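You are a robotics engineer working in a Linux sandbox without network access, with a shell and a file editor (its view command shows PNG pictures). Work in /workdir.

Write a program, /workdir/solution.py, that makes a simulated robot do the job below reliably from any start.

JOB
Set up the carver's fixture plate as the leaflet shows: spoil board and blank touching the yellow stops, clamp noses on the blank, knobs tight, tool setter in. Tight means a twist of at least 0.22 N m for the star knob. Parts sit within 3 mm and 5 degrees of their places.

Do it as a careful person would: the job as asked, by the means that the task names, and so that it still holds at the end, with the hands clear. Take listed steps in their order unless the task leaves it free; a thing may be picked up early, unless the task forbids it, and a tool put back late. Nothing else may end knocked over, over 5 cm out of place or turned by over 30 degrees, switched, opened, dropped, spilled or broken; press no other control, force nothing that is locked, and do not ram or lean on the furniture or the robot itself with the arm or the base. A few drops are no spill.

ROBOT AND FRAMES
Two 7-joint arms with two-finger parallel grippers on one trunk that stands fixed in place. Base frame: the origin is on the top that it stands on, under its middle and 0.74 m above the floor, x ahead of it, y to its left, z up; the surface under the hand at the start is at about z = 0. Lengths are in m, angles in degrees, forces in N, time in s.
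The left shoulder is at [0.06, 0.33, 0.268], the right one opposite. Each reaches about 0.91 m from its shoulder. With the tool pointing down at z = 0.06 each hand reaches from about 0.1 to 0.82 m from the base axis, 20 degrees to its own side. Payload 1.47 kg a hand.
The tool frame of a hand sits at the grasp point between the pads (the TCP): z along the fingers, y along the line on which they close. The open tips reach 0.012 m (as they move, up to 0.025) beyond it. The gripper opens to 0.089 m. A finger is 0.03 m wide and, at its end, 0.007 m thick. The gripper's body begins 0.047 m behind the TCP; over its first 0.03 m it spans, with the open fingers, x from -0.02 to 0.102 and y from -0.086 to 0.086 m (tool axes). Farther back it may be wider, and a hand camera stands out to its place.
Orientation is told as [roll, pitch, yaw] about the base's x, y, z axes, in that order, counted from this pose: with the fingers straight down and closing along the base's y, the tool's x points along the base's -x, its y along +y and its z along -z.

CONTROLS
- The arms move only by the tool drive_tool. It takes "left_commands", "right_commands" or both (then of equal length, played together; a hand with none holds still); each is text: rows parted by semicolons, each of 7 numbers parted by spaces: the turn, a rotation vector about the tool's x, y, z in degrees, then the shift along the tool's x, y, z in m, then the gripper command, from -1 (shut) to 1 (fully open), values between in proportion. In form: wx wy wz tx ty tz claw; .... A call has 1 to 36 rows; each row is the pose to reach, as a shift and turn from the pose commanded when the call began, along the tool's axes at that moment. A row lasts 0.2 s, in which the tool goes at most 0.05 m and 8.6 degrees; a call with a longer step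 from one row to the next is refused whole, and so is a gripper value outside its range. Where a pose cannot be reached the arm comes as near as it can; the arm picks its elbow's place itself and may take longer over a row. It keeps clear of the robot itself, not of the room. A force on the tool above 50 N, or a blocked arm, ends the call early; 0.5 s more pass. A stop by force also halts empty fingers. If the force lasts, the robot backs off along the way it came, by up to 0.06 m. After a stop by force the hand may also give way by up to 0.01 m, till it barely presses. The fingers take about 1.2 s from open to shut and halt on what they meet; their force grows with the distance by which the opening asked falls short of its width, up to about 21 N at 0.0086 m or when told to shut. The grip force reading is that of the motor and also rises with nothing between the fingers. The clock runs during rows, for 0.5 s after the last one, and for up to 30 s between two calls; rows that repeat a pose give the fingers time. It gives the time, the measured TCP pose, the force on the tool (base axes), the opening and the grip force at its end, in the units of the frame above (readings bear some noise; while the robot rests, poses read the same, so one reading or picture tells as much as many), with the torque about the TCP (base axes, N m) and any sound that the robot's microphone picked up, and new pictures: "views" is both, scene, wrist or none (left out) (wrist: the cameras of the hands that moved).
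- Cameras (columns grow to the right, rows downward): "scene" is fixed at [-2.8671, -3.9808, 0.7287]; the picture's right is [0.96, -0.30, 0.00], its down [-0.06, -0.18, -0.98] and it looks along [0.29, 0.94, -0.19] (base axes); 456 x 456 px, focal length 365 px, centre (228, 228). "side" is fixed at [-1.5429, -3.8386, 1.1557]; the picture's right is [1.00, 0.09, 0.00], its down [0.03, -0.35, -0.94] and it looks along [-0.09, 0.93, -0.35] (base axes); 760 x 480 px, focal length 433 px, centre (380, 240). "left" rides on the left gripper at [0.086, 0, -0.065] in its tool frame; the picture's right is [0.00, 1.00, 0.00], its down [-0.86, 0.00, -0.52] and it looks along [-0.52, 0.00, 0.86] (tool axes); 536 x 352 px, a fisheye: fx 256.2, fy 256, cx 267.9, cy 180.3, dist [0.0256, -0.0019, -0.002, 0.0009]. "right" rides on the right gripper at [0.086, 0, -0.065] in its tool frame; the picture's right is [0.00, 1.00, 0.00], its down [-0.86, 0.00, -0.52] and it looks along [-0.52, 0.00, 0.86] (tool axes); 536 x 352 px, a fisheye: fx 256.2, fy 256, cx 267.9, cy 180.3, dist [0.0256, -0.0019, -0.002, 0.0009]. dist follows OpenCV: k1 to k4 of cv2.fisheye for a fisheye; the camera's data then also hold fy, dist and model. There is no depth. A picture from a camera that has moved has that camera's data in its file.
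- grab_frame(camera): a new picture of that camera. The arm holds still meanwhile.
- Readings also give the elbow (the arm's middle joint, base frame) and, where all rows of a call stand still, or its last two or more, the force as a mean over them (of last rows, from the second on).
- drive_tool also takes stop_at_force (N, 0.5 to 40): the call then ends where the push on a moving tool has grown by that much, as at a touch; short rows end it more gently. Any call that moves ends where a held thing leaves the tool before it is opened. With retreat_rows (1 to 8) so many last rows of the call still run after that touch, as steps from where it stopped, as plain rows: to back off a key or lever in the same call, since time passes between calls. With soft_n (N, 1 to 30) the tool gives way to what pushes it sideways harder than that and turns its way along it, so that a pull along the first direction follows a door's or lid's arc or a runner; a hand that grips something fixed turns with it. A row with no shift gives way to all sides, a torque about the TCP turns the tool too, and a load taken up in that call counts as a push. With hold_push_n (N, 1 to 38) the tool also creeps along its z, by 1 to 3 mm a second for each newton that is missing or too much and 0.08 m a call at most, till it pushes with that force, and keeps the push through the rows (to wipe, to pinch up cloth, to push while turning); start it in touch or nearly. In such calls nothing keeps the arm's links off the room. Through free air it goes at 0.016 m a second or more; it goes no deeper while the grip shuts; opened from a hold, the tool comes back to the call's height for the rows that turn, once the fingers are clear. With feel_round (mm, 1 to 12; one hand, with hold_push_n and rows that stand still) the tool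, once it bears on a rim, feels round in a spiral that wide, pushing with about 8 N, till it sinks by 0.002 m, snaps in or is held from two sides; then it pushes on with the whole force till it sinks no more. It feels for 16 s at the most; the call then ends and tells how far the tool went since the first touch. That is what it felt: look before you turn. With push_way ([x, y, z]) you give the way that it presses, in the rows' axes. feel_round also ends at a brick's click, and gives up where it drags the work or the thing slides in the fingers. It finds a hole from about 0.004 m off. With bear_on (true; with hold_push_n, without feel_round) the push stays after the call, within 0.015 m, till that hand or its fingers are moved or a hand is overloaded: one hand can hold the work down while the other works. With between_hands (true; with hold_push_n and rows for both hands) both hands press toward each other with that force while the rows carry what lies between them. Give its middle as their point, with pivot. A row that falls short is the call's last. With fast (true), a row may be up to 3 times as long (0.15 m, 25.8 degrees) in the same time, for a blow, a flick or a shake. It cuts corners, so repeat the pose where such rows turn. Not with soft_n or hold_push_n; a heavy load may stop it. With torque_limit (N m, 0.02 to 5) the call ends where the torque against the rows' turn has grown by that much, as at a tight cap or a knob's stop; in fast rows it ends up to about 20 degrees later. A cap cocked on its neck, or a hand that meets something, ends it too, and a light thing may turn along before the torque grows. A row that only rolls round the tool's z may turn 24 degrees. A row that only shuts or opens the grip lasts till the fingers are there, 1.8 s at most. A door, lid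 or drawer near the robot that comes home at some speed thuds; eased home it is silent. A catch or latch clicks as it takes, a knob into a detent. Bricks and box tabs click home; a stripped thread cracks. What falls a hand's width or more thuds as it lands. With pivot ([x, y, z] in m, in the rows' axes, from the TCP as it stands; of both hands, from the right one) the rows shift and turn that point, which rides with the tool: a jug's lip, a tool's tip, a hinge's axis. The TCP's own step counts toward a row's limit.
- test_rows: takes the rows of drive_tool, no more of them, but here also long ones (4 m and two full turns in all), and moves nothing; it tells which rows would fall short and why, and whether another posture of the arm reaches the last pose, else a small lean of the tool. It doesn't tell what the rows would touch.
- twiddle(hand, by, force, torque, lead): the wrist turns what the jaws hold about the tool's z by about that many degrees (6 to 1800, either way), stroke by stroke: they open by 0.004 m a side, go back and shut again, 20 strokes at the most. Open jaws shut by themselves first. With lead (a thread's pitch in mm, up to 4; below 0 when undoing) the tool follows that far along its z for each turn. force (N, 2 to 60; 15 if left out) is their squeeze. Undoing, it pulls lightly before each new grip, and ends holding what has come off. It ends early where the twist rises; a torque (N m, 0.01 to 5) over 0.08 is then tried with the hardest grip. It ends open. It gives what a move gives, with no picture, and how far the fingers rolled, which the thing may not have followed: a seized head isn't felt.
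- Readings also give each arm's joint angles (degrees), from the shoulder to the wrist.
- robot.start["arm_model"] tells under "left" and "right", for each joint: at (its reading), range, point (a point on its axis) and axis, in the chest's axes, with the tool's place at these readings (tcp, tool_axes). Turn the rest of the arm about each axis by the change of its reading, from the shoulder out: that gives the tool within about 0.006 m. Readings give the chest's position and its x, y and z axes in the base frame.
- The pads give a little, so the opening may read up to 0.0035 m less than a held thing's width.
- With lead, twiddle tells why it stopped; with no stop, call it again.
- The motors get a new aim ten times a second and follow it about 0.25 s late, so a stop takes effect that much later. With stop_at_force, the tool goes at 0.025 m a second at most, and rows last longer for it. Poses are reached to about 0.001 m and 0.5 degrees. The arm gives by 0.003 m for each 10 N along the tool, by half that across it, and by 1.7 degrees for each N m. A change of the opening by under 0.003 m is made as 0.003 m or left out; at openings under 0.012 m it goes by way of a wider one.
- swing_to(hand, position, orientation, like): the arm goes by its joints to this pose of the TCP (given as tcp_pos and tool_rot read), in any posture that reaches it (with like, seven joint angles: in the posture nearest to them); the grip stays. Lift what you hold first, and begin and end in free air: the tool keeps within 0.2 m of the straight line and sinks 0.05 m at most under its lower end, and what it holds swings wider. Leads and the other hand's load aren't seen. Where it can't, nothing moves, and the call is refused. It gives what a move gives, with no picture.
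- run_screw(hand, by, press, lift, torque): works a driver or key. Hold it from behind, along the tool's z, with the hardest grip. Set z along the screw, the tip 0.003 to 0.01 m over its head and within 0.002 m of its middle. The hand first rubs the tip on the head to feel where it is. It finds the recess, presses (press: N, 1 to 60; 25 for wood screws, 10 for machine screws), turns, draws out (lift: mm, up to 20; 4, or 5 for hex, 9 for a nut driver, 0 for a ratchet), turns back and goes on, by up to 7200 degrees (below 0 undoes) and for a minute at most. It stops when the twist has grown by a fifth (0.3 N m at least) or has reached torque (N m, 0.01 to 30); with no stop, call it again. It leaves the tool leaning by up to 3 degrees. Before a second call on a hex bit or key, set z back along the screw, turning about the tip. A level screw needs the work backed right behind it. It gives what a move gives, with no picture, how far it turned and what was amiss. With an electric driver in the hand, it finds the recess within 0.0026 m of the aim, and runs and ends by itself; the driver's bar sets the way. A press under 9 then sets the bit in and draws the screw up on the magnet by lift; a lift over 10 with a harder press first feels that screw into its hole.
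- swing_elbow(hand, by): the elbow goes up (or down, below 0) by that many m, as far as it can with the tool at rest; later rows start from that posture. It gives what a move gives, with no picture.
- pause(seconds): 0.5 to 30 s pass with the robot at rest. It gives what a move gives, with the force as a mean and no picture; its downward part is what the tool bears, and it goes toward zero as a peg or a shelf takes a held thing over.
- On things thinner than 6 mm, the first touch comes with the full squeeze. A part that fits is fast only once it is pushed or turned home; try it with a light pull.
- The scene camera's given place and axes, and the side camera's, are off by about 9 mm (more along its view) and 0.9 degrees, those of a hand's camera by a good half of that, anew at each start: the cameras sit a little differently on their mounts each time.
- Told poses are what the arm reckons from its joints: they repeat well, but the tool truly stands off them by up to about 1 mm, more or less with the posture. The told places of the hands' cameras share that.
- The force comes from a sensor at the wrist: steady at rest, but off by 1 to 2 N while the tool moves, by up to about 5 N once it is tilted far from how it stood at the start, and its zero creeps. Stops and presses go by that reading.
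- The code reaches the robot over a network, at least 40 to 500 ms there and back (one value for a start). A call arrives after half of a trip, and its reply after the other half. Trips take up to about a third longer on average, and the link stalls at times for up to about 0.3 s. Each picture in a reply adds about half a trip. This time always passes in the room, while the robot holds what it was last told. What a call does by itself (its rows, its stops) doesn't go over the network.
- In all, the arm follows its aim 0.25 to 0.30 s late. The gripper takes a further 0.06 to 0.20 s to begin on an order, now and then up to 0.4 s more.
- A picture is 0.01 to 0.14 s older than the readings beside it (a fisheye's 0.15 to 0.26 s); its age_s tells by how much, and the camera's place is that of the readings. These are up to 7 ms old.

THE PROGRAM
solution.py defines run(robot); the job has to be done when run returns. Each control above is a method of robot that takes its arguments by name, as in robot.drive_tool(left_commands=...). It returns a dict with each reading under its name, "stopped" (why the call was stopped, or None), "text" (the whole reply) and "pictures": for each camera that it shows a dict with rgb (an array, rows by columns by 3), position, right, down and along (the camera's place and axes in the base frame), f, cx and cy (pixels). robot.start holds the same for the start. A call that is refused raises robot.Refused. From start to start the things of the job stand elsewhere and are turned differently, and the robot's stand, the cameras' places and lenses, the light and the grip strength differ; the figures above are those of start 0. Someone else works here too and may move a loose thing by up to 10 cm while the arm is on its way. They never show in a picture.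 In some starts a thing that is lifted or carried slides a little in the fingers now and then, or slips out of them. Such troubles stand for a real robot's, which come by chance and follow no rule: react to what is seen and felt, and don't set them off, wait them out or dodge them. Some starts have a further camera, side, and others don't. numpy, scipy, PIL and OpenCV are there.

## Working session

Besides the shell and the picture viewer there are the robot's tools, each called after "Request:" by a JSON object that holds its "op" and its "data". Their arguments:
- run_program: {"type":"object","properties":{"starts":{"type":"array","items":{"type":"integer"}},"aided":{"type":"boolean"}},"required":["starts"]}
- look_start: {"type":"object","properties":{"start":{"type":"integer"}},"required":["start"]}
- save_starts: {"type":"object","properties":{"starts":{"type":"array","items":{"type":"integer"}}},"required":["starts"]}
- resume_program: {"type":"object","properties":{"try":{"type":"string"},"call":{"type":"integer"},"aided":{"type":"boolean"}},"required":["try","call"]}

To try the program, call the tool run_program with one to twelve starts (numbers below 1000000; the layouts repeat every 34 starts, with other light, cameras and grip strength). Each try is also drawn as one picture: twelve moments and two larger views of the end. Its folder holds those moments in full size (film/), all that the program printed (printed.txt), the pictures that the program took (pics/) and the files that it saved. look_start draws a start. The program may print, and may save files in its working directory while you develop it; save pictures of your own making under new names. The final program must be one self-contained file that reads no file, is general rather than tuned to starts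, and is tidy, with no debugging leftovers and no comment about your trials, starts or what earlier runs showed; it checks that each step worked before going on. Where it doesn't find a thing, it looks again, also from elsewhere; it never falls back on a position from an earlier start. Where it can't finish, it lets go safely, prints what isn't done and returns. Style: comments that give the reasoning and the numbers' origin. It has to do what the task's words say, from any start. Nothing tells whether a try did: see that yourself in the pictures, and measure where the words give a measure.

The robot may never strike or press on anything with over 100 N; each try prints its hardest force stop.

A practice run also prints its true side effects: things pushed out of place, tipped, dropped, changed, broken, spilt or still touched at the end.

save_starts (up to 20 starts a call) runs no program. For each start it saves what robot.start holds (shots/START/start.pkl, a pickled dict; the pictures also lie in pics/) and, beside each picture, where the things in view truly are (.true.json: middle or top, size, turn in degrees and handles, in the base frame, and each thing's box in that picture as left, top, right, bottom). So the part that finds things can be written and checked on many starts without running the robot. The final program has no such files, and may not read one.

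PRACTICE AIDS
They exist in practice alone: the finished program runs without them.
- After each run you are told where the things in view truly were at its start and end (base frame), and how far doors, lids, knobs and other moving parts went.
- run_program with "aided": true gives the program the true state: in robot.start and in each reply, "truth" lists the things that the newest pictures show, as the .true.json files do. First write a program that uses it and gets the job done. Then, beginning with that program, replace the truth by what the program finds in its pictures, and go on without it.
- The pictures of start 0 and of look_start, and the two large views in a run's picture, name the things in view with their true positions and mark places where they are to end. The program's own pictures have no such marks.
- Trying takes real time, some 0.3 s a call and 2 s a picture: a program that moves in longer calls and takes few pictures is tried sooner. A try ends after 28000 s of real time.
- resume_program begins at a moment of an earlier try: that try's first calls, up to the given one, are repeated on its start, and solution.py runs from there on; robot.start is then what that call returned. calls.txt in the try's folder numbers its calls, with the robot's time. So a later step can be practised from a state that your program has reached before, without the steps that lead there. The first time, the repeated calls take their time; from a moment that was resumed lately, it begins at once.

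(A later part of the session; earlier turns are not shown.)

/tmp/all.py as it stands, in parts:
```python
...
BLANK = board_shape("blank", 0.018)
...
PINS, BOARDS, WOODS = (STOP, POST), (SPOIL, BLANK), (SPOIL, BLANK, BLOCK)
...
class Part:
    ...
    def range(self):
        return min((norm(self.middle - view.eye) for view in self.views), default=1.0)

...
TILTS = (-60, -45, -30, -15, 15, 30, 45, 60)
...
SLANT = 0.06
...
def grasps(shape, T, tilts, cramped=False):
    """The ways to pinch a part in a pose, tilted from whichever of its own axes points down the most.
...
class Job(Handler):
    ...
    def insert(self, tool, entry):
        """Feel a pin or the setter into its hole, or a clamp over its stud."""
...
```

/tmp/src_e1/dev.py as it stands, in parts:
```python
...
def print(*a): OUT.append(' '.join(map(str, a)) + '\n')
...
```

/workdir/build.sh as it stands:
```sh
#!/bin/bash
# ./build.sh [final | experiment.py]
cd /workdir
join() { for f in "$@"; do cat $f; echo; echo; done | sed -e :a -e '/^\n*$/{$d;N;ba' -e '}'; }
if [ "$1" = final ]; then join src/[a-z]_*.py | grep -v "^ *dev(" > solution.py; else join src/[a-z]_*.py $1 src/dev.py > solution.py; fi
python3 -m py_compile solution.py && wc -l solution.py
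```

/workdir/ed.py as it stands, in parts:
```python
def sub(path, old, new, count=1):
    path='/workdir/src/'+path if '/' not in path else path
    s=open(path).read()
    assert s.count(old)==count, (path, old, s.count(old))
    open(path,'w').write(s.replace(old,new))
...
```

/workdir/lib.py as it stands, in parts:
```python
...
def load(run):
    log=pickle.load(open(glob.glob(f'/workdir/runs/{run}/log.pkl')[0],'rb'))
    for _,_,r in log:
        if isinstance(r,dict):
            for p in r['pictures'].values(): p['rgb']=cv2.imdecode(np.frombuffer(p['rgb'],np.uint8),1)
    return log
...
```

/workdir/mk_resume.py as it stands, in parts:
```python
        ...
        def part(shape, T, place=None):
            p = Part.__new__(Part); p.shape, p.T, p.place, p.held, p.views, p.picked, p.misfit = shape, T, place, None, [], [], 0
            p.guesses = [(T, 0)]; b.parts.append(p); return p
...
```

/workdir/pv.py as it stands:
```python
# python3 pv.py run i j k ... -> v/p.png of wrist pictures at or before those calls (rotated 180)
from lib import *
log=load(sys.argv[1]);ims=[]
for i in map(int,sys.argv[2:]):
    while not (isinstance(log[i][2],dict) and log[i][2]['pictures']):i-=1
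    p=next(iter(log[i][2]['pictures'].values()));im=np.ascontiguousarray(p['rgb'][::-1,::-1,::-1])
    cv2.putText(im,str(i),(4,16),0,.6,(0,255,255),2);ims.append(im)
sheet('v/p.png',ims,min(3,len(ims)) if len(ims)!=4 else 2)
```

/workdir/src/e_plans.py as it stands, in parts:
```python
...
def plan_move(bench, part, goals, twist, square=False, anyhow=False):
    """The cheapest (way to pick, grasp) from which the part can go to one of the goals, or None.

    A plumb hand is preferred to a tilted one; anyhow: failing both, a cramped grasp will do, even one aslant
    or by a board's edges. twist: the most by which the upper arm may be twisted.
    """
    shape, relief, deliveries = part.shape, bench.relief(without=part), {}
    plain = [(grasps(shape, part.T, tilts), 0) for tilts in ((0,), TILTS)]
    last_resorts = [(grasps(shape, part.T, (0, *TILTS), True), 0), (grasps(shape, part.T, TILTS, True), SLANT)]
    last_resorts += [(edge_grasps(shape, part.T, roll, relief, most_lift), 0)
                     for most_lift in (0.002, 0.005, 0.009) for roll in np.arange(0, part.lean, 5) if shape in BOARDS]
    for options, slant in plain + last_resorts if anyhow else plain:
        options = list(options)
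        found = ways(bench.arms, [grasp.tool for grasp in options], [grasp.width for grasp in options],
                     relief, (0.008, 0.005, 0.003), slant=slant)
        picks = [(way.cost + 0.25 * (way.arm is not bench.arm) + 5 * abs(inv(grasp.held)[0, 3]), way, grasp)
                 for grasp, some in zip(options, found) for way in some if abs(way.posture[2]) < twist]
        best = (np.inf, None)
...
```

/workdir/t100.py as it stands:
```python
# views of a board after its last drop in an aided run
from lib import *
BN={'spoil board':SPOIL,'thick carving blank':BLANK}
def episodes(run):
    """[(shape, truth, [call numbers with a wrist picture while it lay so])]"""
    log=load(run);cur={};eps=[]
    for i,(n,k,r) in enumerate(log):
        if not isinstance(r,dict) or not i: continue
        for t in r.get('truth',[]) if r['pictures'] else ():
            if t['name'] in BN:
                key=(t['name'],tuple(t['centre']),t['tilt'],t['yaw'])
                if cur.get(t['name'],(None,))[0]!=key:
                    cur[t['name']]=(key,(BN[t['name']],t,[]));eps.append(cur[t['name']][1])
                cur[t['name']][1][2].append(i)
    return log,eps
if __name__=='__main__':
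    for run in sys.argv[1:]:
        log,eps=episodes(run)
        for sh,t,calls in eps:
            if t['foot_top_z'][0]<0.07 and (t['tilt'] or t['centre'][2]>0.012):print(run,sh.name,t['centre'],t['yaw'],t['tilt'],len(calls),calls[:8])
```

Request:
{"op": "run_program", "data": {"starts": [9,12,1,14,22,28], "aided": true}}

```text
start 9: the program ran to its end; ended at 838 s after 443 calls; force stops 0; side effects: none; picture: runs/058_start9/film.png
truly, at the start (base frame, m): yellow stop middle [0.282, 0.478, 0.018], turned -88.0 degrees; red heel post middle [0.365, 0.526, 0.021], turned 118.0 degrees; blue strap clamp middle [0.473, 0.059, 0.005], turned -3.0 degrees; yellow stop middle [0.096, 0.123, 0.018], turned -95.0 degrees; red heel post middle [0.114, 0.259, 0.021], turned -60.0 degrees; blue strap clamp middle [0.427, -0.242, 0.005], turned 66.0 degrees; yellow stop middle [0.552, 0.37, 0.018], turned 87.0 degrees; red heel post middle [0.199, 0.298, 0.021], turned -155.0 degrees; blue strap clamp middle [0.126, -0.077, 0.005], turned 94.0 degrees; spoil board middle [0.272, 0.352, 0.005], turned -88.0 degrees; thick carving blank middle [0.354, 0.385, 0.009], turned -87.0 degrees; green tool setter middle [0.444, -0.085, 0.016], turned 160.0 degrees; star knob middle [0.224, -0.108, 0.012], turned -46.0 degrees; star knob middle [0.364, -0.126, 0.012], turned 165.0 degrees; star knob middle [0.163, -0.198, 0.012], turned 75.0 degrees; drilled post block middle [0.453, 0.373, 0.01], turned -90.0 degrees
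truly, at the end (base frame, m): yellow stop middle [0.37, 0.148, 0.023], turned 169.0 degrees; red heel post middle [0.365, 0.526, 0.021], turned 118.0 degrees; blue strap clamp middle [0.473, 0.059, 0.005], turned -3.0 degrees; yellow stop middle [0.37, 0.048, 0.023], turned -124.0 degrees; red heel post middle [0.114, 0.259, 0.021], turned -60.0 degrees; blue strap clamp middle [0.427, -0.242, 0.005], turned 66.0 degrees; yellow stop middle [0.333, 0.197, 0.023], turned 78.0 degrees; red heel post middle [0.199, 0.298, 0.021], turned -155.0 degrees; blue strap clamp middle [0.126, -0.077, 0.005], turned 94.0 degrees; spoil board middle [0.334, 0.099, 0.023], turned 90.0 degrees; thick carving blank middle [0.334, 0.099, 0.037], turned -90.0 degrees; green tool setter middle [0.444, -0.085, 0.016], turned 160.0 degrees; star knob middle [0.224, -0.108, 0.012], turned -46.0 degrees; star knob middle [0.364, -0.126, 0.012], turned 165.0 degrees; star knob middle [0.163, -0.198, 0.012], turned 75.0 degrees
TEST DROP spoil board
spoil board: test drop.
TEST DROP spoil board
spoil board: test drop.
spoil board: the fingers did not close on it.
TEST DROP spoil board
spoil board: test drop.
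spoil board: it is no longer where it was.
TEST DROP blank
blank: test drop.
TEST DROP blank
blank: test drop.
TEST DROP blank
blank: test drop.
blank: the left arm was stopped on its way: stopped (left hand): the held thing left the tool; the commanded pose is now the measured one.
The fixture is set up.
calls 444 cpu 94

start 12: the program ran to its end; ended at 1100 s after 574 calls; force stops 0; side effects: none; picture: runs/058_start12/film.png
truly, at the start (base frame, m): yellow stop middle [0.331, 0.477, 0.018], turned -31.0 degrees; red heel post middle [0.198, 0.308, 0.021], turned -177.0 degrees; blue strap clamp middle [0.043, -0.103, 0.005], turned -97.0 degrees; yellow stop middle [0.514, 0.318, 0.018], turned -162.0 degrees; red heel post middle [0.165, 0.379, 0.011], turned -63.0 degrees; blue strap clamp middle [0.431, -0.047, 0.005], turned -27.0 degrees; yellow stop middle [0.157, 0.096, 0.018], turned -163.0 degrees; red heel post middle [0.424, 0.181, 0.021], turned 20.0 degrees; blue strap clamp middle [0.351, -0.265, 0.005], turned 153.0 degrees; spoil board middle [0.062, 0.168, 0.005], turned -121.0 degrees; thick carving blank middle [0.289, 0.329, 0.009], turned -91.0 degrees; green tool setter middle [0.35, -0.169, 0.016], turned -152.0 degrees; star knob middle [0.221, -0.311, 0.012], turned 58.0 degrees; star knob middle [0.225, -0.16, 0.012], turned -20.0 degrees; star knob middle [0.095, -0.202, 0.012], turned -105.0 degrees; leaflet middle [0.581, 0.045, 0.133], turned -89.0 degrees
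truly, at the end (base frame, m): yellow stop middle [0.32, 0.098, 0.023], turned 124.0 degrees; red heel post middle [0.198, 0.308, 0.021], turned -177.0 degrees; blue strap clamp middle [0.043, -0.103, 0.005], turned -97.0 degrees; yellow stop middle [0.283, 0.147, 0.023], turned -107.0 degrees; red heel post middle [0.165, 0.379, 0.011], turned -63.0 degrees; blue strap clamp middle [0.431, -0.047, 0.005], turned -27.0 degrees; yellow stop middle [0.32, -0.002, 0.023], turned -123.0 degrees; red heel post middle [0.424, 0.181, 0.021], turned 20.0 degrees; blue strap clamp middle [0.351, -0.265, 0.005], turned 153.0 degrees; spoil board middle [0.284, 0.049, 0.023], turned -90.0 degrees; thick carving blank middle [0.284, 0.048, 0.037], turned -91.0 degrees; green tool setter middle [0.35, -0.169, 0.016], turned -152.0 degrees; star knob middle [0.221, -0.311, 0.012], turned 58.0 degrees; star knob middle [0.225, -0.16, 0.012], turned -20.0 degrees; star knob middle [0.095, -0.202, 0.012], turned -105.0 degrees
TEST DROP spoil board
spoil board: test drop.
TEST DROP spoil board
spoil board: test drop.
TEST DROP spoil board
spoil board: test drop.
spoil board: the hand met something on its way down.
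TEST DROP blank
blank: test drop.
TEST DROP blank
blank: test drop.
[334] REFUSED swing_to it found no way there; nothing moved
[336] REFUSED swing_to it found no way there; nothing moved
[338] REFUSED swing_to it found no way there; nothing moved
[341] REFUSED swing_to it found no way there; nothing moved
blank: the right arm does not get there.
blank: it leans a stop over.
blank: it leans a stop over.
blank: it leans a stop over.
blank: it leans a stop over.
blank: it leans a stop over.
The fixture is set up.
calls 575 cpu 76

start 1: the program ran to its end; ended at 659 s after 334 calls; force stops 0; side effects: fix blank is still touched; picture: runs/058_start1/film.png
truly, at the start (base frame, m): yellow stop middle [0.196, 0.233, 0.008], turned 89.0 degrees; red heel post middle [0.521, 0.29, 0.021], turned -87.0 degrees; blue strap clamp middle [0.346, -0.371, 0.005], turned -26.0 degrees; yellow stop middle [0.456, 0.158, 0.018], turned -63.0 degrees; red heel post middle [0.081, 0.175, 0.021], turned 96.0 degrees; blue strap clamp middle [0.13, -0.034, 0.005], turned -20.0 degrees; yellow stop middle [0.495, 0.149, 0.018], turned -52.0 degrees; red heel post middle [0.472, 0.003, 0.021], turned -142.0 degrees; blue strap clamp middle [0.448, -0.235, 0.005], turned 148.0 degrees; spoil board middle [0.27, 0.275, 0.005], turned -90.0 degrees; thick carving blank middle [0.356, 0.272, 0.009], turned -92.0 degrees; green tool setter middle [0.517, -0.429, 0.016], turned 91.0 degrees; star knob middle [0.474, -0.079, 0.012], turned 124.0 degrees; star knob middle [0.359, -0.25, 0.012], turned 33.0 degrees; star knob middle [0.161, -0.295, 0.012], turned 38.0 degrees; drilled post block middle [0.453, 0.273, 0.01], turned -90.0 degrees
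truly, at the end (base frame, m): yellow stop middle [0.37, -0.052, 0.023], turned 23.0 degrees; red heel post middle [0.521, 0.29, 0.021], turned -87.0 degrees; blue strap clamp middle [0.346, -0.371, 0.005], turned -26.0 degrees; yellow stop middle [0.369, 0.048, 0.023], turned -33.0 degrees; red heel post middle [0.081, 0.175, 0.021], turned 96.0 degrees; blue strap clamp middle [0.13, -0.034, 0.005], turned -20.0 degrees; yellow stop middle [0.333, 0.096, 0.023], turned -56.0 degrees; red heel post middle [0.472, 0.003, 0.021], turned -142.0 degrees; blue strap clamp middle [0.448, -0.235, 0.005], turned 148.0 degrees; spoil board middle [0.333, -0.003, 0.023], turned 91.0 degrees; thick carving blank middle [0.312, 0.018, 0.056], turned -90.0 degrees; green tool setter middle [0.517, -0.429, 0.016], turned 91.0 degrees; star knob middle [0.474, -0.079, 0.012], turned 124.0 degrees; star knob middle [0.359, -0.25, 0.012], turned 33.0 degrees; star knob middle [0.161, -0.295, 0.012], turned 38.0 degrees; leaflet middle [0.626, -0.028, 0.133], turned -88.0 degrees
yellow stop: there is no room to set it down as it is held.
TEST DROP spoil board
spoil board: test drop.
TEST DROP spoil board
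spoil board: test drop.
TEST DROP spoil board
spoil board: test drop.
TEST DROP blank
blank: test drop.
blank: the hand met something on its way down.
blank: the hand met something on its way down.
blank: it is no longer where it was.
blank: the hand met something on its way down.
blank: it is no longer where it was.
blank: it is no longer where it was.
the fingers did not close on it
ENOUGH
calls 335 cpu 107

start 14: the program ran to its end; ended at 774 s after 387 calls; force stops 0; side effects: none; picture: runs/058_start14/film.png
truly, at the start (base frame, m): yellow stop middle [0.444, 0.397, 0.018], turned 16.0 degrees; red heel post middle [0.31, 0.394, 0.021], turned 93.0 degrees; blue strap clamp middle [0.39, -0.226, 0.005], turned -64.0 degrees; yellow stop middle [0.499, 0.115, 0.018], turned 66.0 degrees; red heel post middle [0.539, 0.301, 0.021], turned -21.0 degrees; blue strap clamp middle [0.478, -0.281, 0.005], turned 165.0 degrees; yellow stop middle [0.539, 0.253, 0.018], turned -32.0 degrees; red heel post middle [0.481, 0.052, 0.011], turned 89.0 degrees; blue strap clamp middle [0.244, -0.259, 0.005], turned -163.0 degrees; spoil board middle [0.181, 0.253, 0.005], turned -98.0 degrees; thick carving blank middle [0.357, 0.27, 0.009], turned -88.0 degrees; green tool setter middle [0.407, -0.453, 0.016], turned 178.0 degrees; star knob middle [0.271, -0.5, 0.012], turned -14.0 degrees; star knob middle [0.185, -0.132, 0.012], turned -61.0 degrees; star knob middle [0.491, -0.044, 0.012], turned -146.0 degrees; leaflet middle [0.633, -0.051, 0.133], turned -90.0 degrees
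truly, at the end (base frame, m): yellow stop middle [0.333, 0.097, 0.023], turned -11.0 degrees; red heel post middle [0.31, 0.394, 0.021], turned 93.0 degrees; blue strap clamp middle [0.39, -0.226, 0.005], turned -64.0 degrees; yellow stop middle [0.37, 0.048, 0.023], turned 11.0 degrees; red heel post middle [0.539, 0.301, 0.021], turned -21.0 degrees; blue strap clamp middle [0.478, -0.281, 0.005], turned 165.0 degrees; yellow stop middle [0.37, -0.052, 0.023], turned -113.0 degrees; red heel post middle [0.481, 0.052, 0.011], turned 89.0 degrees; blue strap clamp middle [0.244, -0.259, 0.005], turned -163.0 degrees; spoil board middle [0.334, -0.002, 0.023], turned 90.0 degrees; thick carving blank middle [0.334, -0.002, 0.037], turned -91.0 degrees; green tool setter middle [0.407, -0.453, 0.016], turned 178.0 degrees; star knob middle [0.271, -0.5, 0.012], turned -14.0 degrees; star knob middle [0.185, -0.132, 0.012], turned -61.0 degrees; star knob middle [0.491, -0.044, 0.012], turned -146.0 degrees
yellow stop: it did not come up with the hand.
TEST DROP spoil board
spoil board: test drop.
TEST DROP spoil board
spoil board: test drop.
TEST DROP spoil board
spoil board: test drop.
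TEST DROP blank
blank: test drop.
TEST DROP blank
blank: test drop.
TEST DROP blank
blank: test drop.
The fixture is set up.
calls 388 cpu 58

start 22: the program ran to its end; ended at 726 s after 374 calls; force stops 0; side effects: none; picture: runs/058_start22/film.png
truly, at the start (base frame, m): yellow stop middle [0.297, 0.064, 0.018], turned 93.0 degrees; red heel post middle [0.408, 0.317, 0.021], turned 15.0 degrees; blue strap clamp middle [0.134, -0.153, 0.005], turned -23.0 degrees; yellow stop middle [0.452, -0.133, 0.018], turned 61.0 degrees; red heel post middle [0.58, 0.223, 0.021], turned 100.0 degrees; blue strap clamp middle [0.235, -0.286, 0.005], turned 70.0 degrees; yellow stop middle [0.294, 0.182, 0.018], turned -89.0 degrees; red heel post middle [0.472, 0.297, 0.021], turned 49.0 degrees; blue strap clamp middle [0.218, -0.544, 0.005], turned -94.0 degrees; spoil board middle [0.148, 0.141, 0.005], turned 59.0 degrees; thick carving blank middle [0.351, 0.194, 0.009], turned -89.0 degrees; green tool setter middle [0.253, -0.412, 0.016], turned -53.0 degrees; star knob middle [0.475, -0.019, 0.012], turned -156.0 degrees; star knob middle [0.486, -0.568, 0.012], turned 90.0 degrees; star knob middle [0.47, -0.258, 0.012], turned 141.0 degrees; drilled post block middle [0.453, 0.173, 0.01], turned -90.0 degrees
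truly, at the end (base frame, m): yellow stop middle [0.37, -0.052, 0.023], turned 95.0 degrees; red heel post middle [0.408, 0.317, 0.021], turned 15.0 degrees; blue strap clamp middle [0.134, -0.153, 0.005], turned -23.0 degrees; yellow stop middle [0.37, -0.151, 0.023], turned 101.0 degrees; red heel post middle [0.58, 0.223, 0.021], turned 100.0 degrees; blue strap clamp middle [0.235, -0.286, 0.005], turned 70.0 degrees; yellow stop middle [0.333, -0.003, 0.023], turned -79.0 degrees; red heel post middle [0.472, 0.297, 0.021], turned 49.0 degrees; blue strap clamp middle [0.218, -0.544, 0.005], turned -94.0 degrees; spoil board middle [0.334, -0.101, 0.023], turned 90.0 degrees; thick carving blank middle [0.334, -0.102, 0.037], turned -90.0 degrees; green tool setter middle [0.253, -0.412, 0.016], turned -53.0 degrees; star knob middle [0.475, -0.019, 0.012], turned -156.0 degrees; star knob middle [0.486, -0.568, 0.012], turned 90.0 degrees; star knob middle [0.47, -0.258, 0.012], turned 141.0 degrees
TEST DROP spoil board
spoil board: test drop.
TEST DROP spoil board
spoil board: test drop.
TEST DROP spoil board
spoil board: test drop.
TEST DROP blank
blank: test drop.
TEST DROP blank
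blank: test drop.
TEST DROP blank
blank: test drop.
The fixture is set up.
calls 375 cpu 67

start 28: the program ran to its end; ended at 921 s after 409 calls; force stops 0; side effects: none; picture: runs/058_start28/film.png
truly, at the start (base frame, m): yellow stop middle [0.115, -0.03, 0.018], turned 137.0 degrees; red heel post middle [0.098, 0.042, 0.021], turned 162.0 degrees; blue strap clamp middle [0.149, -0.23, 0.005], turned 44.0 degrees; yellow stop middle [0.139, 0.049, 0.018], turned -135.0 degrees; red heel post middle [0.239, 0.11, 0.021], turned 150.0 degrees; blue strap clamp middle [0.194, -0.546, 0.005], turned -1.0 degrees; yellow stop middle [0.566, 0.069, 0.018], turned -165.0 degrees; red heel post middle [0.34, 0.32, 0.021], turned 145.0 degrees; blue strap clamp middle [0.447, -0.406, 0.005], turned -26.0 degrees; spoil board middle [0.254, 0.204, 0.005], turned -91.0 degrees; thick carving blank middle [0.344, 0.188, 0.009], turned -99.0 degrees; star knob middle [0.377, -0.29, 0.012], turned 3.0 degrees; star knob middle [0.343, -0.372, 0.012], turned -40.0 degrees; star knob middle [0.427, -0.508, 0.012], turned 116.0 degrees; leaflet middle [0.61, -0.195, 0.133], turned -94.0 degrees; drilled post block middle [0.453, 0.173, 0.01], turned -90.0 degrees
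truly, at the end (base frame, m): yellow stop middle [0.37, -0.051, 0.023], turned -169.0 degrees; red heel post middle [0.098, 0.042, 0.021], turned 162.0 degrees; blue strap clamp middle [0.149, -0.23, 0.005], turned 44.0 degrees; yellow stop middle [0.333, -0.003, 0.023], turned -146.0 degrees; red heel post middle [0.499, -0.6, 0.021], turned 86.0 degrees; blue strap clamp middle [0.194, -0.546, 0.005], turned -1.0 degrees; yellow stop middle [0.37, -0.152, 0.023], turned 147.0 degrees; red heel post middle [0.34, 0.32, 0.021], turned 145.0 degrees; blue strap clamp middle [0.447, -0.406, 0.005], turned -26.0 degrees; spoil board middle [0.334, -0.102, 0.023], turned 90.0 degrees; thick carving blank middle [0.334, -0.102, 0.037], turned -90.0 degrees; green tool setter middle [0.083, -0.444, 0.016], turned 75.0 degrees; star knob middle [0.377, -0.29, 0.012], turned 3.0 degrees; star knob middle [0.343, -0.372, 0.012], turned -40.0 degrees; star knob middle [0.427, -0.508, 0.012], turned 116.0 degrees
TEST DROP spoil board
spoil board: test drop.
TEST DROP spoil board
spoil board: test drop.
TEST DROP spoil board
spoil board: test drop.
TEST DROP blank
blank: test drop.
TEST DROP blank
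blank: test drop.
TEST DROP blank
blank: test drop.
The fixture is set up.
calls 410 cpu 72
```

```bash
cd /workdir && export OMP_NUM_THREADS=1 && echo == 1; sed -n '/TEST DROP blank/,$p' runs/058_start1/dev.txt | cut -c1-200; echo == 12; sed -n '/TEST DROP blank/,$p' runs/058_start12/dev.txt | cut -c1-170 | tail -n +12 | head -90; python3 t101.py 058_start1 058_start12 2>&1 | tail -12
```

```text
== 1
TEST DROP blank
blank: test drop.
[265]    to pick blank roll 90 width 0.018 TRUE err [ 0.7  0.4 -0.5] lean 70/110
blank: the hand met something on its way down.
[280]    to pick blank roll 90 width 0.018 TRUE err [ 0.  -0.6 -0.6] lean 69/111
blank: the hand met something on its way down.
blank: it is no longer where it was.
[300]    to pick blank roll 90 width 0.018 TRUE err [ 0.7 -0.4 -0.7] lean 70/111
blank: the hand met something on its way down.
blank: it is no longer where it was.
blank: it is no longer where it was.
[330]    to pick blank roll 0 width 0.056 TRUE err [ 13.9 -29.5   4.7] lean 1/111
the fingers did not close on it
ENOUGH
calls 335 cpu 107
== 12
[336] REFUSED swing_to it found no way there; nothing moved
[338] REFUSED swing_to it found no way there; nothing moved
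[341] REFUSED swing_to it found no way there; nothing moved
blank: the right arm does not get there.
[345] in hand [-1.23  0.16  4.13] -2.47 0.4879 0.0163 SLID
[348] in hand [-0.318  0.046 -0.1  ] 0.279 0.0077 0.0032 
[358]    to pick blank roll 0 width 0.056 TRUE err [0.7 0.8 0.6] lean 0/0
[363] grip blank right tilt 0 open 0.0561 at [ 0.541 -0.332  0.01 ] fit [-0.404  0.121  0.138] 0.1982 0.95 0.9647876 q [-3, 24, 4, 121, -3, 34, -26]
[368] in hand [-0.95 -0.09  1.89] 0.3125 0.1613 0.0936 
[368] plate [-0.001  0.38   0.038]
[371] board [-0.115  0.404  0.54 ]
[379] push [0. 1. 0.] 0.0133 8.41 False
[390] push [1. 0. 0.] -0.71 9.85 True
[395]    stops [ 0.658 -0.65   0.565] [-0.89  5.81  0.51]
[395] against 0.658 5.81
blank: it leans a stop over.
[403] push [0. 1. 0.] -0.3871 6.06 False
[415] push [1. 0. 0.] -0.6124 6.13 True
[418]    stops [-0.1  -0.85  0.51] [-1.42  5.4   0.12]
[418] against 0.509 5.4
blank: it leans a stop over.
[432]    to pick blank roll 0 width 0.056 TRUE err [-0.6 -0.5  0. ] lean 0/0
[437] grip blank right tilt 15 open 0.0561 at [0.283 0.048 0.037] fit [-0.246  0.134  0.268] 0.0989 0.89 0.99039173 q [56, 22, 8, 116, -11, 56, -18]
[441] in hand [-0.32  0.13  0.76] 0.0988 0.0619 0.0567 
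[441] plate [0.229 0.175 0.269]
[444] board [ 0.28   0.369 -0.274]
[452] push [0. 1. 0.] -0.0868 8.79 False
[465] push [1. 0. 0.] -0.613 9.11 True
[470]    stops [0.564 0.124 0.564] [-1.08  5.08 -0.17]
[470] against 0.5636 5.08
blank: it leans a stop over.
[478] push [0. 1. 0.] -0.5871 6.09 False
[491] push [1. 0. 0.] -0.6125 6.0 True
[496]    stops [0.55 0.34 0.73] [-1.1   5.36  0.27]
[496] against 0.73 5.36
blank: it leans a stop over.
[504] push [0. 1. 0.] -0.487 6.0 False
[514] push [1. 0. 0.] -0.5126 6.1 True
[519]    stops [ 0.382 -0.236  0.581] [-0.54  4.21  0.3 ]
[519] against 0.5812 4.21
blank: it leans a stop over.
[535]    to pick blank roll 0 width 0.056 TRUE err [-0.7  0.4  0.1] lean 0/0
[540] grip blank right tilt 15 open 0.0561 at [0.283 0.048 0.037] fit [ 0.144 -0.039  0.133] 0.1771 0.98 0.9913883 q [38, 4, 20, 149, 26, 15, -56]
[544] in hand [ 0.09 -0.04  1.67] -0.3263 0.1212 0.0903 
[544] plate [-0.25   0.021 -0.013]
[547] board [0.61  0.305 0.453]
[555] push [0. 1. 0.] -0.1868 8.82 False
[565] push [1. 0. 0.] -0.6122 8.76 True
[570]    stops [ 0.53 -0.8   0.46] [-0.72  1.68  0.69]
[570] against 0.5303 1.68
[572]    check yellow stop misfit 0.04 off 0.5 turned 0.0
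[572]    check yellow stop misfit 0.13 off 1.4 turned 0.0
[572]    check yellow stop misfit 0.02 off 1.1 turned 0.0
[572]    check blank misfit 0.17 off 1.1 turned 0.8
The fixture is set up.
calls 575 cpu 76
058_start1 spoil board [0.332, 0.044, 0.038] -101.0 10 [135, 138]
058_start1 spoil board [0.311, 0.061, 0.034] 107.0 26 [154, 157]
058_start1 spoil board [0.345, 0.201, 0.023] -24.0 1 [195, 198]
058_start1 blank [0.299, 0.018, 0.055] -90.0 110 [254, 257, 259, 261, 263]
058_start1 blank [0.3, 0.019, 0.055] -90.0 111 [270, 275, 277, 279]
058_start12 spoil board [0.264, 0.1, 0.034] -73.0 25 [132, 135, 137, 140]
058_start12 spoil board [0.272, 0.069, 0.036] 98.0 8 [183, 186, 188]
058_start12 spoil board [0.212, 0.201, 0.021] -93.0 11 [206, 211, 213]
058_start12 spoil board [0.281, 0.049, 0.023] -88.0 0 [296, 299, 301, 303, 313]
058_start12 blank [0.271, 0.022, 0.037] -94.0 0 [296, 299, 301, 303]
058_start12 blank [0.336, 0.145, 0.027] -46.0 0 [319, 322]
```

```bash
cd /workdir && export OMP_NUM_THREADS=1 && python3 pv.py 058_start1 254 259 263 270 279 299 && python3 - <<'EOF'
from lib import *
log=load('058_start1')
for i in list(range(264,270))+list(range(280,285)):
    n,kw,r=log[i]
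    if isinstance(r,dict):
        s='left' if 'left_commands' in kw or kw.get('hand')=='left' else 'right'
        print(i,n,s,r.get(s+'_tcp_pos'),r.get(s+'_tool_rot'),r.get(s+'_force'),r.get(s+'_opening'),(r.get('stopped') or '')[:60])
log=load('058_start12')
for i in range(326,346):
    n,kw,r=log[i]
    if isinstance(r,dict):
        s='left' if 'left_commands' in kw or kw.get('hand')=='left' else 'right'
        print(i,n,s,r.get(s+'_tcp_pos'),r.get(s+'_joint angles'),np.round(kw.get('like',[])),(r.get('stopped') or '')[:60])
    else:print(i,n,np.round(kw['position'],3),np.round(kw['like']),r)
EOF
```

```text
264 drive_tool right [0.3085, 0.0038, 0.1609] [0.1, 0.0, 119.9] [-0.2, -0.3, -0.7] 0.034 
265 swing_to right [0.2919, -0.0063, 0.1361] [19.7, -0.1, -90.6] [-0.2, -0.2, -1.0] 0.034 
266 test_rows right None None None None 
267 drive_tool right [0.2919, -0.006, 0.1082] [19.6, -0.5, -90.7] [0.1, -0.7, 1.1] 0.034 stopped in row 9 (right hand): the force on the tool changed
268 drive_tool right [0.2919, -0.0071, 0.1359] [19.6, -0.5, -90.7] [-0.3, -0.3, -1.2] 0.034 
269 drive_tool right [0.2918, -0.0066, 0.1362] [19.6, -0.5, -90.7] [-0.3, -0.7, -0.9] 0.0399 
280 swing_to right [0.2917, 0.0183, 0.1361] [20.5, -0.2, -90.4] [-0.4, -0.2, -0.5] 0.034 
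281 test_rows right None None None None 
282 drive_tool right [0.2925, 0.0189, 0.1085] [21.0, -0.2, -90.4] [-0.4, -0.9, 1.7] 0.034 stopped in row 9 (right hand): the force on the tool changed
283 drive_tool right [0.2927, 0.0188, 0.1366] [21.0, -0.2, -90.3] [-0.3, -0.4, -0.9] 0.034 
284 drive_tool right [0.2927, 0.0189, 0.1366] [21.0, -0.2, -90.3] [-0.1, -0.4, -0.9] 0.0399 
326 drive_tool right [0.3878, 0.0918, 0.0456] [43.0, 27.2, 9.6, 113.2, -6.7, 40.1, -77.7] [] 
327 drive_tool right [0.3878, 0.0917, 0.046] [43.0, 27.2, 9.6, 113.2, -6.7, 40.2, -77.7] [] 
328 drive_tool right [0.3879, 0.0917, 0.046] [43.0, 27.2, 9.6, 113.2, -6.8, 40.1, -77.7] [] 
329 drive_tool right [0.3875, 0.0919, 0.0612] [42.8, 25.5, 10.0, 113.0, -6.5, 42.2, -77.8] [] 
330 drive_tool right [0.3878, 0.0917, 0.1323] [41.6, 18.5, 11.5, 109.9, -4.7, 52.1, -79.0] [] 
331 swing_to right [0.2785, -0.0294, 0.1328] [6.1, -15.1, 47.8, 144.5, 14.7, 47.1, -47.5] [  7. -15.  46. 144.  14.  47. -47.] 
332 drive_tool right [0.2787, -0.0292, 0.1332] [6.2, -15.1, 47.7, 144.4, 14.7, 47.3, -47.4] [] 
333 swing_to right [0.2946, 0.0424, 0.2013] [-11.6, -11.2, 66.6, 126.1, 12.1, 58.5, -24.5] [-14. -12.  69. 126.  14.  59. -25.] 
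334 swing_to [0.196 0.079 0.176] [-35.  12. 109. 130. -14.  55. -51.] it found no way there; nothing moved
335 drive_tool right [0.1955, 0.0794, 0.1759] [1.6, -10.5, 68.3, 130.0, 11.6, 54.2, -71.1] [] 
336 swing_to [0.189 0.032 0.149] [-28.  10.  99. 131.  -7.  63. -49.] it found no way there; nothing moved
337 drive_tool right [0.1898, 0.0317, 0.1492] [-6.6, -4.7, 73.9, 130.3, 9.0, 63.3, -62.8] [] 
338 swing_to [ 0.223 -0.005  0.314] [-58.  35. 135. 124. -24.  83. -26.] it found no way there; nothing moved
339 drive_tool right [0.222, -0.0046, 0.3139] [3.8, -35.4, 45.1, 123.6, 24.3, 83.7, -72.0] [] 
340 swing_to right [0.2835, -0.0301, 0.1856] [-28.2, -6.1, 82.1, 123.2, 1.3, 75.8, -48.4] [-31.  -8.  84. 123.   4.  76. -50.] 
341 swing_to [0.329 0.    0.249] [-65.  18. 122. 123. -17.  68. -29.] it found no way there; nothing moved
342 drive_tool right [0.3303, -0.0004, 0.2498] [-15.4, -19.8, 59.6, 122.8, 18.0, 68.2, -57.9] [] 
343 swing_to right [0.5078, -0.323, 0.276] [-9.6, -5.7, 10.0, 115.2, 1.1, 70.5, -65.2] [-10.  -6.  10. 115.   1.  70. -65.] 
344 swing_to right [0.5005, -0.3981, 0.1326] [-13.9, 2.7, 4.7, 130.8, 1.1, 46.1, -69.9] [ -9.   3.  -0. 131.   2.  46. -70.] 
345 drive_tool right [0.501, -0.398, 0.1326] [-13.8, 2.8, 4.7, 130.7, 1.1, 46.2, -69.5] [] 
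```

View /workdir/v/p.png

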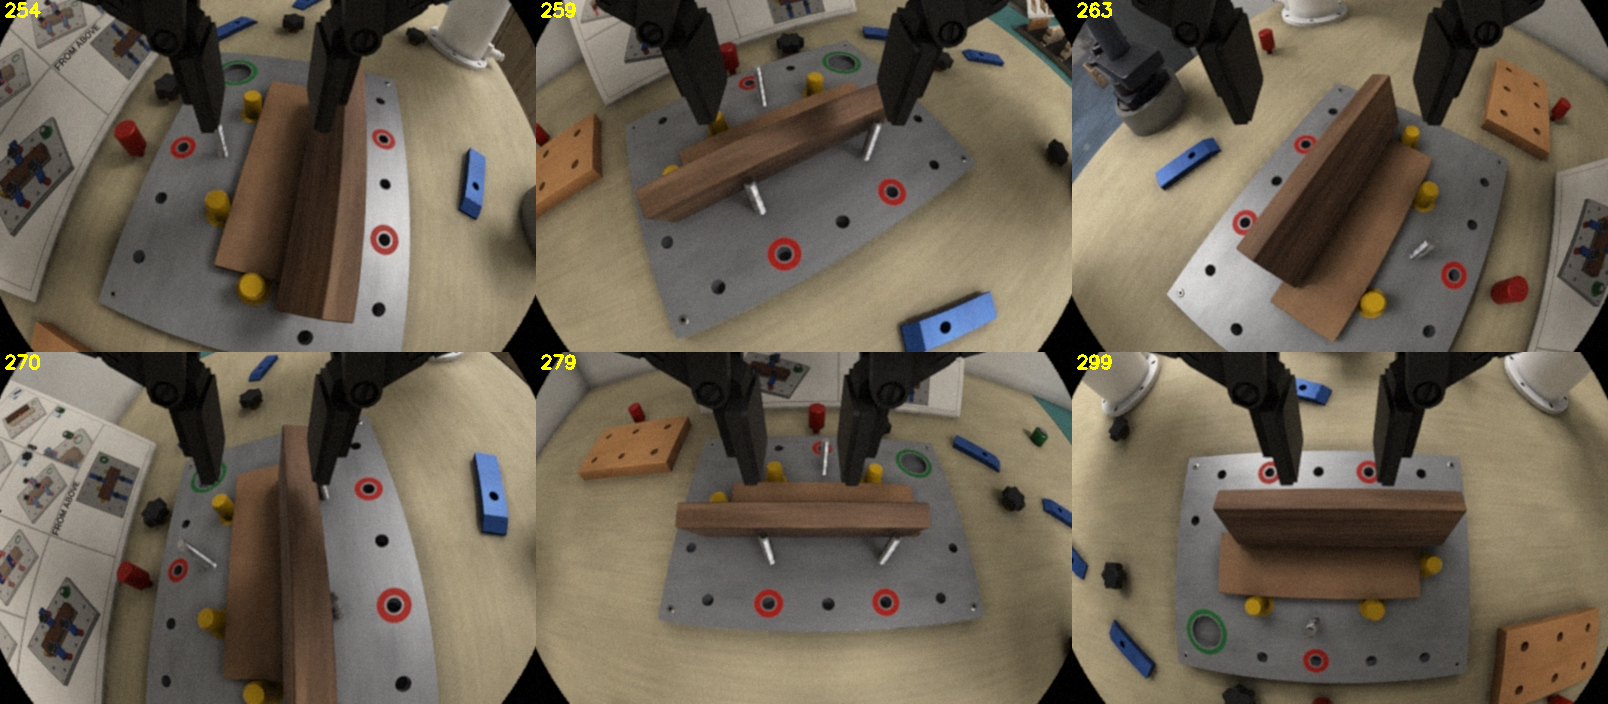

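```bash
cd /workdir && export OMP_NUM_THREADS=1 && cat > e_a.py <<'EOF'
import sys; sys.path.insert(0,'/workdir')
from ed import *
sub(E,'''    plain = [(grasps(shape, part.T, tilts), 0) for tilts in ((0,), TILTS)]
    last_resorts = [(grasps(shape, part.T, (0, *TILTS), True), 0), (grasps(shape, part.T, TILTS, True), SLANT)]
''','''    # The fingers reach 30 mm down the faces of a board on edge, so they have to come in along them.
    least = SLANT * (shape in BOARDS and part.lean > 45)
    plain = [(grasps(shape, part.T, tilts), least) for tilts in ((0,), TILTS)]
    last_resorts = [(grasps(shape, part.T, (0, *TILTS), True), least), (grasps(shape, part.T, TILTS, True), SLANT)]
''')
EOF
python3 e_a.py; cat mk_resume.py; sed -n 1,60p src/dev.py; grep -n "" runs/058_start1/calls.txt | sed -n 250,258p | cut -c1-120
```

```text
# python3 mk_resume.py run n_fitted [last_step] -> x_resume.py (for resume_program)
import pickle,sys,base64,cv2,numpy as np
run,n=sys.argv[1],int(sys.argv[2]);last=int(sys.argv[3]) if len(sys.argv)>3 else 15
log=pickle.load(open(f'runs/{run}/log.pkl','rb'));st=dict(log[0][2]);st.pop('truth',None)
for p in st['pictures'].values():
    im=cv2.imdecode(np.frombuffer(p['rgb'],np.uint8),1);p['rgb']=cv2.resize(im,None,fx=.25,fy=.25,interpolation=cv2.INTER_AREA).tolist()
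    for k in p:
        if isinstance(p[k],np.ndarray):p[k]=p[k].tolist()
d=pickle.load(open(f'runs/{run}/bench.pkl','rb'))
def plain(x):
    if isinstance(x,np.ndarray):return x.tolist()
    if isinstance(x,np.generic):return x.item()
    if isinstance(x,dict):return {k:plain(v) for k,v in x.items()}
    if isinstance(x,(list,tuple)):return [plain(v) for v in x]
    return x
import zlib,json
blob=base64.b64encode(zlib.compress(json.dumps(plain([st,d])).encode())).decode()
open('x_resume.py','w').write(f'''import base64, json, zlib
OLD, SAVED = json.loads(zlib.decompress(base64.b64decode("{blob}")))
def run(robot):
    for p in OLD['pictures'].values(): p['rgb'] = np.array(p['rgb'], np.uint8)
    now = robot.pause(seconds=0.5)
    robot.start = {{**OLD, **{{k: v for k, v in now.items() if k != 'pictures'}}}}
    del STEPS[{last}:]
    job = Job(robot); b = job.bench
    def bearings():
        vars(b.room).update({{k: np.array(v) for k, v in SAVED['room'].items()}})
        for a, (m, p) in zip(b.arms, SAVED['arms']): a.mount, a.plate, a.aim = np.array(m), np.array(p), min(a.opening, FULL_OPENING)
        b.arm = min(b.arms, key=lambda a: a.T[2, 3]); b.plate = b.arm.plate
        def part(shape, T, place=None):
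            p = Part.__new__(Part); p.shape, p.T, p.place, p.held, p.views, p.picked, p.misfit = shape, T, place, None, [], [], 0
            p.guesses = [(T, 0)]; b.parts.append(p); return p
        for n, s in enumerate(STEPS[:{n}]): job.fitted[n] = part(s.shape, b.plate @ s.place, s.place)
        part(BLOCK, np.array([T for name, T, _ in SAVED['parts'] if name == BLOCK.name][0]))
    b.get_bearings = bearings
    try: job.work()
    except Trouble as trouble: print(f"Giving up: {{trouble}}.")
    job.stand_down()
''')


# ======================================================================= DEV ONLY
import pickle, time, traceback, zlib
_real_run = run
LOG = []
OUT = []
import builtins
_print = builtins.print
def print(*a): OUT.append(' '.join(map(str, a)) + '\n')
def _slim(r):
    r = dict(r)
    r['pictures'] = {k: {**v, 'rgb': cv2.imencode('.png', np.asarray(v['rgb']))[1].tobytes()} for k, v in (r.get('pictures') or {}).items() if k in ('left', 'right')}
    return r
class Spy:
    def __init__(s, robot):
        s.r = robot; s.start = robot.start; s.Refused = robot.Refused
        LOG.append(('start', {}, _slim(robot.start)))
    def __getattr__(s, name):
        def f(**kw):
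            try: r = getattr(s.r, name)(**kw)
            except s.Refused as e:
                LOG.append((name, kw, str(e))); print(f'[{len(LOG)-1}] REFUSED', name, e); raise
            LOG.append((name, kw, _slim(r)))
            for k in r:
                if 'leant' in k or 'sound' in k or 'heard' in k: print(f'[{len(LOG)-1}] !!!', k, r[k] if 'leant' not in k else '')
            if name == 'swing_to':
                d = np.abs(np.array(r[kw['hand'] + '_joint angles']) - kw['like']).max()
                if d > 25: print(f'[{len(LOG)-1}] swing off by {d:.1f} deg')
            return r
        return f
def run(robot):
    t0 = time.process_time()
    try: _real_run(Spy(robot))
    except Exception as e: print('ENOUGH' if type(e).__name__ == 'Enough' else traceback.format_exc()[-1500:])
    pickle.dump(LOG, open('log.pkl', 'wb'))
    print(f'calls {len(LOG)} cpu {time.process_time()-t0:.0f}')
    open('dev.txt', 'w').write(''.join(OUT))
    _print(''.join(l for l in OUT if not l.startswith('[') or '!!!' in l or 'REFUSED' in l)[-1500:])
def dev(*a):
    print(f'[{len(LOG)-1}]', *[np.round(x, 4 if np.abs(x).max() < 0.7 and np.ndim(x) == 0 else 2 if np.abs(x).max() > 0.7 else 3) if isinstance(x, (float, np.ndarray)) else x for x in a])

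_survey = Bench.survey
def _snap(b, *a):
    _survey(b, *a)
    if not a:
        pickle.dump(dict(plate=b.plate, room=vars(b.room), arms=[(x.mount, x.plate) for x in b.arms], parts=[(p.shape.name, p.T, p.misfit) for p in b.parts]), open('bench.pkl', 'wb'))
        dev('surveyed; missing', {s.name: b.missing(s) for s in SHAPES if b.missing(s)})
Bench.survey = _snap
def TRUE(part):
    for _, _, r in LOG[::-1]:
        if isinstance(r, dict) and r.get('truth'):
            c = [t for t in r['truth'] if part.shape.name.split()[-1] in t['name'] and norm(part.middle - t['centre']) < 0.05]
            if c:
                t = min(c, key=lambda t: norm(part.middle - t['centre']))
                return f"TRUE err {np.round((part.middle - t['centre']) * 1000, 1)} lean {part.lean:.0f}/{t.get('tilt')}"
    return ''
250:250 447.3 s drive_tool
251:251 448.9 s drive_tool
252:252 451.1 s drive_tool
253:253 452.9 s drive_tool
254:254 453.9 s drive_tool
255:255 461.0 s swing_to
256:256 462.6 s drive_tool
257:257 463.6 s drive_tool
258:258 471.4 s swing_to
```

```bash
cd /workdir && export OMP_NUM_THREADS=1 && sed -i 's/p.guesses = \[(T, 0)\]; b.parts.append(p); return p/p.guesses = [(T, 0)]; p.dropped = False; b.parts.append(p); return p/' mk_resume.py && python3 mk_resume.py 058_start1 4 5 && sed -i 's/^    b.get_bearings = bearings$/    b.get_bearings = bearings; b.dropped = {BLANK}/' x_resume.py && grep -c "dropped = {BLANK}" x_resume.py && ./build.sh x_resume.py
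```

```text
1
2596 solution.py
```

Request:
{"op": "resume_program", "data": {"try": "058_start1", "call": 254, "aided": true}}

```text
start 1: the program ran to its end; ended at 616 s after 78 calls; force stops 0; side effects: none; picture: runs/059_start1/film.png
truly, at the start (base frame, m): yellow stop middle [0.196, 0.233, 0.008], turned 89.0 degrees; red heel post middle [0.521, 0.29, 0.021], turned -87.0 degrees; blue strap clamp middle [0.346, -0.371, 0.005], turned -26.0 degrees; yellow stop middle [0.456, 0.158, 0.018], turned -63.0 degrees; red heel post middle [0.081, 0.175, 0.021], turned 96.0 degrees; blue strap clamp middle [0.13, -0.034, 0.005], turned -20.0 degrees; yellow stop middle [0.495, 0.149, 0.018], turned -52.0 degrees; red heel post middle [0.472, 0.003, 0.021], turned -142.0 degrees; blue strap clamp middle [0.448, -0.235, 0.005], turned 148.0 degrees; spoil board middle [0.27, 0.275, 0.005], turned -90.0 degrees; thick carving blank middle [0.356, 0.272, 0.009], turned -92.0 degrees; green tool setter middle [0.517, -0.429, 0.016], turned 91.0 degrees; star knob middle [0.474, -0.079, 0.012], turned 124.0 degrees; star knob middle [0.359, -0.25, 0.012], turned 33.0 degrees; star knob middle [0.161, -0.295, 0.012], turned 38.0 degrees; drilled post block middle [0.453, 0.273, 0.01], turned -90.0 degrees
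truly, at the end (base frame, m): yellow stop middle [0.37, -0.052, 0.023], turned 24.0 degrees; red heel post middle [0.521, 0.29, 0.021], turned -87.0 degrees; blue strap clamp middle [0.346, -0.371, 0.005], turned -26.0 degrees; yellow stop middle [0.37, 0.048, 0.023], turned -34.0 degrees; red heel post middle [0.081, 0.175, 0.021], turned 96.0 degrees; blue strap clamp middle [0.13, -0.034, 0.005], turned -20.0 degrees; yellow stop middle [0.333, 0.097, 0.023], turned -57.0 degrees; red heel post middle [0.472, 0.003, 0.021], turned -142.0 degrees; blue strap clamp middle [0.448, -0.235, 0.005], turned 148.0 degrees; spoil board middle [0.334, -0.001, 0.023], turned 90.0 degrees; thick carving blank middle [0.334, -0.001, 0.037], turned 90.0 degrees; green tool setter middle [0.517, -0.429, 0.016], turned 91.0 degrees; star knob middle [0.474, -0.079, 0.012], turned 124.0 degrees; star knob middle [0.359, -0.25, 0.012], turned 33.0 degrees; star knob middle [0.161, -0.295, 0.012], turned 38.0 degrees
The fixture is set up.
calls 79 cpu 29
```

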